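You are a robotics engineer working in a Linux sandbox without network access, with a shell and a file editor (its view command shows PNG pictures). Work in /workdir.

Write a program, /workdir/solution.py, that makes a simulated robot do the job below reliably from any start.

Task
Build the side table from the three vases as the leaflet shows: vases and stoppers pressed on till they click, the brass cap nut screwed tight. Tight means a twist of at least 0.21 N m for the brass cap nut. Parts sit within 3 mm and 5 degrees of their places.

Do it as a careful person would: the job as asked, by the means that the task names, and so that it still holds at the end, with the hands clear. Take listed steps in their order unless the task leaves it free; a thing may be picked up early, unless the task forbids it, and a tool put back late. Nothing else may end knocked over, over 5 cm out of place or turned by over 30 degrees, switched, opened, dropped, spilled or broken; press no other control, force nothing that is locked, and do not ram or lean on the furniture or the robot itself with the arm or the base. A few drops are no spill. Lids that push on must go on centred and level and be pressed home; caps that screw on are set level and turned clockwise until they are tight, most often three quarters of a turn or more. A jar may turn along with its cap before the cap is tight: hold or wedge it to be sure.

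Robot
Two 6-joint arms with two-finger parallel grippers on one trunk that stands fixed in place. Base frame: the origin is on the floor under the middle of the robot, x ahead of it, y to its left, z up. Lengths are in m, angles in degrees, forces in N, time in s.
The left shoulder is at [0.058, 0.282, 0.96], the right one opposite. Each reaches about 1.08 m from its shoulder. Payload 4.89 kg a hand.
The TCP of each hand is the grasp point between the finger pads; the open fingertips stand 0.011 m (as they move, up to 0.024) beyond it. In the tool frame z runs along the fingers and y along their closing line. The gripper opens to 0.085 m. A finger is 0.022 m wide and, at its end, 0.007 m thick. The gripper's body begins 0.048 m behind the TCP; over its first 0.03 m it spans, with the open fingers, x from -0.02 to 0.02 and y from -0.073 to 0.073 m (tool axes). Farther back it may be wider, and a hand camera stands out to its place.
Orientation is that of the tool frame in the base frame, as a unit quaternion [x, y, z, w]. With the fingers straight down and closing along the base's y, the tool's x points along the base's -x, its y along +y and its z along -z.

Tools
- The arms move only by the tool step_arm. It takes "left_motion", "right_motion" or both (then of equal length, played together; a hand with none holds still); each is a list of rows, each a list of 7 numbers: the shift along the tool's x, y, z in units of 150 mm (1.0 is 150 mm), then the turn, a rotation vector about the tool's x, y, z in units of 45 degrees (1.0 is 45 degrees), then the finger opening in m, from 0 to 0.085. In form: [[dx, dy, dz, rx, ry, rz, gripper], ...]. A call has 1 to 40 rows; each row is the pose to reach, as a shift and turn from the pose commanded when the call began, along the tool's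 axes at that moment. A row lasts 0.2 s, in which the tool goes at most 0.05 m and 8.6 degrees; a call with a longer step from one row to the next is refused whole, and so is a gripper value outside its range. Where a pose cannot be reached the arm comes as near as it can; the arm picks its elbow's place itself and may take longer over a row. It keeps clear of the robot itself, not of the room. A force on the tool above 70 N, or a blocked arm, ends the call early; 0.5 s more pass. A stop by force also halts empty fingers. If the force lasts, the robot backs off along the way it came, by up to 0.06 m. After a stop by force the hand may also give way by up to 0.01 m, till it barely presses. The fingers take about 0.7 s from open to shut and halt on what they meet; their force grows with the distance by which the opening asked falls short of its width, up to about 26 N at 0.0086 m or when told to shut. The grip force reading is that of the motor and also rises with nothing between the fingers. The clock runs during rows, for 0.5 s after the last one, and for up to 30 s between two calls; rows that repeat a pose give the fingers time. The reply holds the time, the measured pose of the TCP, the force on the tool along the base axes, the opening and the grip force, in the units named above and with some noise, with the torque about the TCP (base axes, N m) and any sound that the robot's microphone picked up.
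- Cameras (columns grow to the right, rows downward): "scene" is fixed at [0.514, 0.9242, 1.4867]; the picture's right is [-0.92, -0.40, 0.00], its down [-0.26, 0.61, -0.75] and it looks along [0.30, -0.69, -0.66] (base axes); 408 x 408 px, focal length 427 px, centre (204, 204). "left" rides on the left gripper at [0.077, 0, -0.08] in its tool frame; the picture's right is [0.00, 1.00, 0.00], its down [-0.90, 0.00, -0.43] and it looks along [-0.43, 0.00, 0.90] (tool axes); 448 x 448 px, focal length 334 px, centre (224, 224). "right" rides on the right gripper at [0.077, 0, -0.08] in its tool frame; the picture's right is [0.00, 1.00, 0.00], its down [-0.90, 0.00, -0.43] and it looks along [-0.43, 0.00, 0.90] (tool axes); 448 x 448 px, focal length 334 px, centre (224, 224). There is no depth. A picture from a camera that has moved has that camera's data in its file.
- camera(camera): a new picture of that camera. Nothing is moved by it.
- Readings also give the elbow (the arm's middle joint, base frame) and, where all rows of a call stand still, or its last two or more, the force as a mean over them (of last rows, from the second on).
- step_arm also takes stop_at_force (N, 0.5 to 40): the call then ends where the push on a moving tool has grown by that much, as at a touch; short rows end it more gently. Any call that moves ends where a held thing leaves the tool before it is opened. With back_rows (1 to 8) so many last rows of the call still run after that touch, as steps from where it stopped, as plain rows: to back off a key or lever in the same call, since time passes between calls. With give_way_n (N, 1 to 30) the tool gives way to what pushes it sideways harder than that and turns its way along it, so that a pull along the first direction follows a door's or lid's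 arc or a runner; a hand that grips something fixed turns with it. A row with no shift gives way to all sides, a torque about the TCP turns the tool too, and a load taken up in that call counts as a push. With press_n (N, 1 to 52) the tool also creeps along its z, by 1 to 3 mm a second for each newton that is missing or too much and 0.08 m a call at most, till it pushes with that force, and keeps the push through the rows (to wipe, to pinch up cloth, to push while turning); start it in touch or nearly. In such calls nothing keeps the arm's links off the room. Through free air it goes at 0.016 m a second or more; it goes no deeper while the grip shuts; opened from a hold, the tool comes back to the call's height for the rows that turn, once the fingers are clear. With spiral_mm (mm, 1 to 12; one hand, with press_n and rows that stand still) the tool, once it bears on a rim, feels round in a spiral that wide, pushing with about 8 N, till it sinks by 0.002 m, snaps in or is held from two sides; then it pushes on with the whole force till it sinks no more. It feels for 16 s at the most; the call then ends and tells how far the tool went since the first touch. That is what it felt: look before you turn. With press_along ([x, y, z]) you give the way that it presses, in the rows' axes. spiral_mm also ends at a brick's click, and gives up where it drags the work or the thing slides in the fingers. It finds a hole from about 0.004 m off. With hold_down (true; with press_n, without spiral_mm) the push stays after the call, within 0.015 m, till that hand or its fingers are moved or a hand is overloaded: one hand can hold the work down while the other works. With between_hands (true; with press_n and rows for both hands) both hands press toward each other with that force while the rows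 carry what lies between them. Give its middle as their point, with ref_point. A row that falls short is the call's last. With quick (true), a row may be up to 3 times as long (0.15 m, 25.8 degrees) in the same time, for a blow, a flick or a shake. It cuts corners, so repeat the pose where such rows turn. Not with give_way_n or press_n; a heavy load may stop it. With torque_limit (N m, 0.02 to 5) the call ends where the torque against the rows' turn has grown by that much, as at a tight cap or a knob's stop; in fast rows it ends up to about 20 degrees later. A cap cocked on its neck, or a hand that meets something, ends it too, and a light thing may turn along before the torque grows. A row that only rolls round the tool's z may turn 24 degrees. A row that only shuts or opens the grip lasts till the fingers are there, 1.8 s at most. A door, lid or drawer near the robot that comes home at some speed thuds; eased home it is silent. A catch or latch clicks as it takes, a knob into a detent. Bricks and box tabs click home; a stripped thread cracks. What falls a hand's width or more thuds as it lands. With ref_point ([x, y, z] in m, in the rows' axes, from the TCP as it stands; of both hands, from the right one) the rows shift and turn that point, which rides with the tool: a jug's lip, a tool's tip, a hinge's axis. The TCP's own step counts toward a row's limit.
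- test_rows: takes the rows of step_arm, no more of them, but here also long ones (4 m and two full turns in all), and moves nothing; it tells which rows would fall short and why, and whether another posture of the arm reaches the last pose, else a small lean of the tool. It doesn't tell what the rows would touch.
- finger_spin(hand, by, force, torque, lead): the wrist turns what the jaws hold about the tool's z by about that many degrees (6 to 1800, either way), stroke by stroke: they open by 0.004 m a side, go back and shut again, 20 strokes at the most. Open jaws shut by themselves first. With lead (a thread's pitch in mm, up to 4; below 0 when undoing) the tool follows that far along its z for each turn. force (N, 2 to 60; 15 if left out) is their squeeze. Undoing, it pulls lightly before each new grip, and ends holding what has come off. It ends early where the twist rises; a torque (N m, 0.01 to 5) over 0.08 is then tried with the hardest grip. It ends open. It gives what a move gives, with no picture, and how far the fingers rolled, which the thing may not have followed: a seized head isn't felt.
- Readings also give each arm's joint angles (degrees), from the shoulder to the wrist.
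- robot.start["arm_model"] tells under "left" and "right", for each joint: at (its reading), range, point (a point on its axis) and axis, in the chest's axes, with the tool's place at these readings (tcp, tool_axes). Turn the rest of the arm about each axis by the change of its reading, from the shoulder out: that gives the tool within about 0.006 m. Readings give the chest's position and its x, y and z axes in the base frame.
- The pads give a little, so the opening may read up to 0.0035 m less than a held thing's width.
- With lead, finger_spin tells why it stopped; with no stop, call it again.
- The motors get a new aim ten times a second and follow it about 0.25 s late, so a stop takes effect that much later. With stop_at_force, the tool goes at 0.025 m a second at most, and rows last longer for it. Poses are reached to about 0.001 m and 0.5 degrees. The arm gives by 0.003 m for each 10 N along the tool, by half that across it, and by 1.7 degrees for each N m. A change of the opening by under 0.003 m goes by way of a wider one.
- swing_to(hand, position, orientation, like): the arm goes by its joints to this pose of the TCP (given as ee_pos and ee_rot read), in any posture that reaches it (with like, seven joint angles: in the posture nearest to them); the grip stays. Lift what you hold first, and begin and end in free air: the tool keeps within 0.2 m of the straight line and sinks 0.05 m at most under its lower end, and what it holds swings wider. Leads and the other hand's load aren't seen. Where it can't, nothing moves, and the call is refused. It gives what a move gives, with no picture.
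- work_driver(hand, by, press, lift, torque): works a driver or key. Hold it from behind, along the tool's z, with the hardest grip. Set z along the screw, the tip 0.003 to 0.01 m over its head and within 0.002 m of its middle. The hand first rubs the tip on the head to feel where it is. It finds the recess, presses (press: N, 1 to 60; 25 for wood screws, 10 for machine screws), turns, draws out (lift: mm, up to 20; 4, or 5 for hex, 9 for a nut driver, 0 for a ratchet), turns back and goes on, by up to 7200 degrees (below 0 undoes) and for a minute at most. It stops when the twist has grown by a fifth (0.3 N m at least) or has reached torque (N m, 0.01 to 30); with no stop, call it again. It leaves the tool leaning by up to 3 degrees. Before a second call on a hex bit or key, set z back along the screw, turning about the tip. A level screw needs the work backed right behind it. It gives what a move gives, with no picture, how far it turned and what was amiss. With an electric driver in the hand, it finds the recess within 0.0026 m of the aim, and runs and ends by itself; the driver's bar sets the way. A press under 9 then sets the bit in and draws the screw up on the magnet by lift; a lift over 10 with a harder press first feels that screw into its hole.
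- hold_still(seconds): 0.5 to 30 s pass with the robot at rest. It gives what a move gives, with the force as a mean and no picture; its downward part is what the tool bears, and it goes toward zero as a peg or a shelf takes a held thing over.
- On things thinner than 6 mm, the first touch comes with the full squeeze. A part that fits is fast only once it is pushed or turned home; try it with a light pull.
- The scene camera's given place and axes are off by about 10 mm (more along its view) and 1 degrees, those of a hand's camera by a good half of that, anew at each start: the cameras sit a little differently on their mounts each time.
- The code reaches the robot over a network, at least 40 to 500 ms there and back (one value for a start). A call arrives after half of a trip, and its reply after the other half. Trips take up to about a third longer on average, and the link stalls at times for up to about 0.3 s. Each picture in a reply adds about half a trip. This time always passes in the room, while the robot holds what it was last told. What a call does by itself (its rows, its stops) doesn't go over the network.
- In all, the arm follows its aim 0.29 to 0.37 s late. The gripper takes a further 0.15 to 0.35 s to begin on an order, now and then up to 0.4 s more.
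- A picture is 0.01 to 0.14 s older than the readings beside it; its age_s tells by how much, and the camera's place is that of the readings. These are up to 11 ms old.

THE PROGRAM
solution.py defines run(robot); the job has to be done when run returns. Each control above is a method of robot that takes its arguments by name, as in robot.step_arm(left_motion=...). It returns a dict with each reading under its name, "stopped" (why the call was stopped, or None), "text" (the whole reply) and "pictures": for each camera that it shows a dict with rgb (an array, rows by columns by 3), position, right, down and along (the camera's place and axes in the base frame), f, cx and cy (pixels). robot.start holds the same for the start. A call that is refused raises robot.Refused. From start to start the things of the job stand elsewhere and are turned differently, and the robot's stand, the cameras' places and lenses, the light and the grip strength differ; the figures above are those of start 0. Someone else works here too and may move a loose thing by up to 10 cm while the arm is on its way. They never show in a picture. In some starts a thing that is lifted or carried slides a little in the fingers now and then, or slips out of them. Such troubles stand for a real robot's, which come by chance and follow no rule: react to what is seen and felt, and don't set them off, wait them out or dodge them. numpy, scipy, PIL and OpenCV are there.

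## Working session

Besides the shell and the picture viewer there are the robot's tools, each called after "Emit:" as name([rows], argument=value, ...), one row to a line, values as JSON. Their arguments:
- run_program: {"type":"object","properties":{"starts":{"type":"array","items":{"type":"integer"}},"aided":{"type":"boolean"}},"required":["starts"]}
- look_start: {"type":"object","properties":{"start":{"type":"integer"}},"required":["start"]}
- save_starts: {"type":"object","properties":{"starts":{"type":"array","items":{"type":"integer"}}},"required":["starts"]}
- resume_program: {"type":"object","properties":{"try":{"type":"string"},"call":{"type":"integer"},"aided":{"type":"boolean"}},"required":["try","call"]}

Start 0 reads:
clock: 0.0
left_ee_pos: [0.5454, 0.2776, 1.0892]
left_ee_rot: [0.0, 1.0, 0.0, 0.0]
left_force: [-0.5, -0.3, -0.2]
left_torque: [0.02, 0.04, 0.0]
left_grip_width: 0.0853
left_gripper_force: 0.0
left_joint angles: [1.0, -0.1, 0.0, 98.0, 97.9, 90.0, 1.0]
left_elbow: [0.0579, 0.415, 1.3857]
right_ee_pos: [0.5441, -0.1349, 1.0527]
right_ee_rot: [0.0, 1.0, 0.0, 0.0]
right_force: [-0.4, -0.4, 0.0]
right_torque: [0.02, 0.02, -0.02]
right_grip_width: 0.0852
right_gripper_force: 0.0
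right_joint angles: [16.7, 8.5, 0.0, 94.1, 102.6, 90.0, 16.7]
right_elbow: [0.1195, -0.3951, 1.3795]
chest position: [-0.0001, -0.0001, 0.96]
chest axes: [[1.0, 0.0, 0.0], [0.0, 1.0, 0.0], [0.0, 0.0, 1.0]]
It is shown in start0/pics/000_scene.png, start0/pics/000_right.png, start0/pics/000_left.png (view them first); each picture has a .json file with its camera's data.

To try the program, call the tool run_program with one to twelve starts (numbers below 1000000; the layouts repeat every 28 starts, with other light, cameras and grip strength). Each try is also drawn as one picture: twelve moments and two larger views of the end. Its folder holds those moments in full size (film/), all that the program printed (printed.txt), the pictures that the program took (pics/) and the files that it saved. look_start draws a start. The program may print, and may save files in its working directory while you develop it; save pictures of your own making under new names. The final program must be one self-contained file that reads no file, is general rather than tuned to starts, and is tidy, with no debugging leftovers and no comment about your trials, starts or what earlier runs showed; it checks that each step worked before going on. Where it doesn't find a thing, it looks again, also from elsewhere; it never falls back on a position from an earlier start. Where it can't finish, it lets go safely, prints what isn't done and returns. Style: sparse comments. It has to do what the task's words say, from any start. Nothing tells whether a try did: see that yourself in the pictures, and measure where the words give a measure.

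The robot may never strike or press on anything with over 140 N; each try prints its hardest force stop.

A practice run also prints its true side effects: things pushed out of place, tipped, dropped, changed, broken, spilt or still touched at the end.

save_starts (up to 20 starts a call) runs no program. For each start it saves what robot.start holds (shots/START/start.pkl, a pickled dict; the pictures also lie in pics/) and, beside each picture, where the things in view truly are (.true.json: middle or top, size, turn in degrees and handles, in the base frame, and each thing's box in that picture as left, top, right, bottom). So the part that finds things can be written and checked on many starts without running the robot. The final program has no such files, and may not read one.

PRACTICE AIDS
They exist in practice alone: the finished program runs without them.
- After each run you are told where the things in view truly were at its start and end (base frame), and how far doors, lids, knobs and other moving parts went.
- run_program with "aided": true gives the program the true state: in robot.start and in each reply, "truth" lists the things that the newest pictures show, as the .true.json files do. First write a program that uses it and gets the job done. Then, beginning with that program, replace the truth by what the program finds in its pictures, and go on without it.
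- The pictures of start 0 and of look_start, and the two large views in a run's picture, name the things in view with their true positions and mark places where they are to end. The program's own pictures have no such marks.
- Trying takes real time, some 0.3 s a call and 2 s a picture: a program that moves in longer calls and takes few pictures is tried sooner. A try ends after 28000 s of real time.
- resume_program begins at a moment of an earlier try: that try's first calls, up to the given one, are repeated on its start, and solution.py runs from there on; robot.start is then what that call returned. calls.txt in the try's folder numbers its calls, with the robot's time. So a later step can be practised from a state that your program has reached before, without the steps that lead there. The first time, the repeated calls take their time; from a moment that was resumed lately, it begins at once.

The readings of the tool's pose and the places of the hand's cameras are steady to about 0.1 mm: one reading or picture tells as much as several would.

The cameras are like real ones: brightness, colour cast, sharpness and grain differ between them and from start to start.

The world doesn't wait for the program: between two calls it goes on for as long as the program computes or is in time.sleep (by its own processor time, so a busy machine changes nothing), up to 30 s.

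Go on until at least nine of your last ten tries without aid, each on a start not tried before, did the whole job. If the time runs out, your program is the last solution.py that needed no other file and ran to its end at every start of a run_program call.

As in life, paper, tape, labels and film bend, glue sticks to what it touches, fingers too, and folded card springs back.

```bash
cd /workdir; ls -laR . | head -50; for f in start0/pics/*.json; do echo $f; cat $f; echo; done; nproc; free -g
```

```text
.:
total 16
drwxr-xr-x  4 agent agent 4096 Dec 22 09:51 .
drwxr-xr-x 22 root  root  4096 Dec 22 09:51 ..
drwxr-xr-x  2 agent agent 4096 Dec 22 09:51 pics
drwxr-xr-x  3 agent agent 4096 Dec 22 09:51 start0

./pics:
total 8
drwxr-xr-x 2 agent agent 4096 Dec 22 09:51 .
drwxr-xr-x 4 agent agent 4096 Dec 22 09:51 ..

./start0:
total 12
drwxr-xr-x 3 agent agent 4096 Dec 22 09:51 .
drwxr-xr-x 4 agent agent 4096 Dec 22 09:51 ..
drwxr-xr-x 2 agent agent 4096 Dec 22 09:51 pics

./start0/pics:
total 688
drwxr-xr-x 2 agent agent   4096 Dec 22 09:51 .
drwxr-xr-x 3 agent agent   4096 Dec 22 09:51 ..
-rw-r--r-- 1 agent agent    193 Jan  1  1970 000_left.json
-rw-r--r-- 1 agent agent 227670 Jan  1  1970 000_left.png
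-rw-r--r-- 1 agent agent    197 Jan  1  1970 000_right.json
-rw-r--r-- 1 agent agent 231213 Jan  1  1970 000_right.png
-rw-r--r-- 1 agent agent    197 Jan  1  1970 000_scene.json
-rw-r--r-- 1 agent agent 220913 Jan  1  1970 000_scene.png
start0/pics/000_left.json
{"position": [0.469, 0.2771, 1.1694], "right": [-0.0007, 1.0, 0.0006], "down": [0.9021, 0.0003, 0.4316], "along": [0.4316, 0.0008, -0.9021], "f": 334.5, "cx": 224.0, "cy": 224.0, "age_s": 0.12}
start0/pics/000_right.json
{"position": [0.4671, -0.1348, 1.1327], "right": [-0.0003, 1.0, 0.0015], "down": [0.9018, -0.0004, 0.4322], "along": [0.4322, 0.0015, -0.9018], "f": 334.5, "cx": 224.0, "cy": 224.0, "age_s": 0.111}
start0/pics/000_scene.json
{"position": [0.514, 0.9242, 1.4867], "right": [-0.9183, -0.3959, 0.0], "down": [-0.262, 0.6077, -0.7497], "along": [0.2969, -0.6885, -0.6617], "f": 427.2, "cx": 204.0, "cy": 204.0, "age_s": 0.111}
2
               total        used        free      shared  buff/cache   available
Mem:               3           0           3           0           0           3
Swap:              0           0           0
```

View /workdir/start0/pics/000_scene.png

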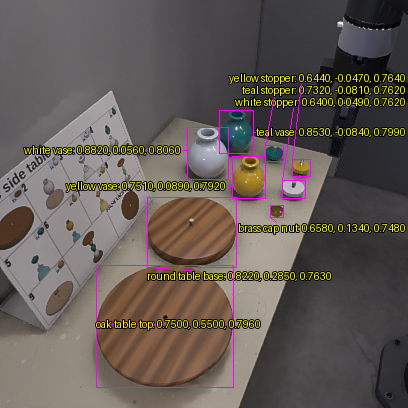

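View /workdir/start0/pics/000_right.png

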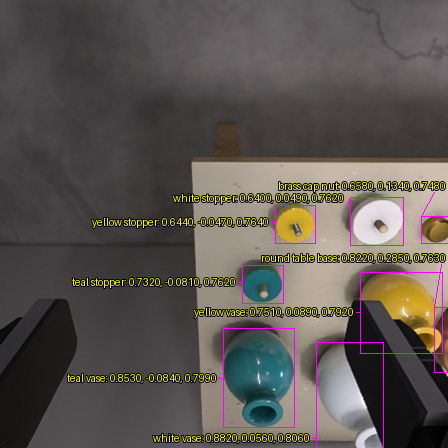

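View /workdir/start0/pics/000_left.png

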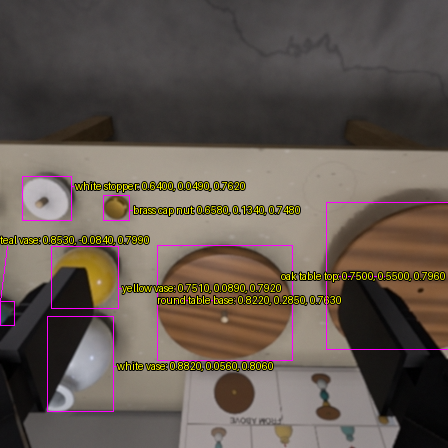

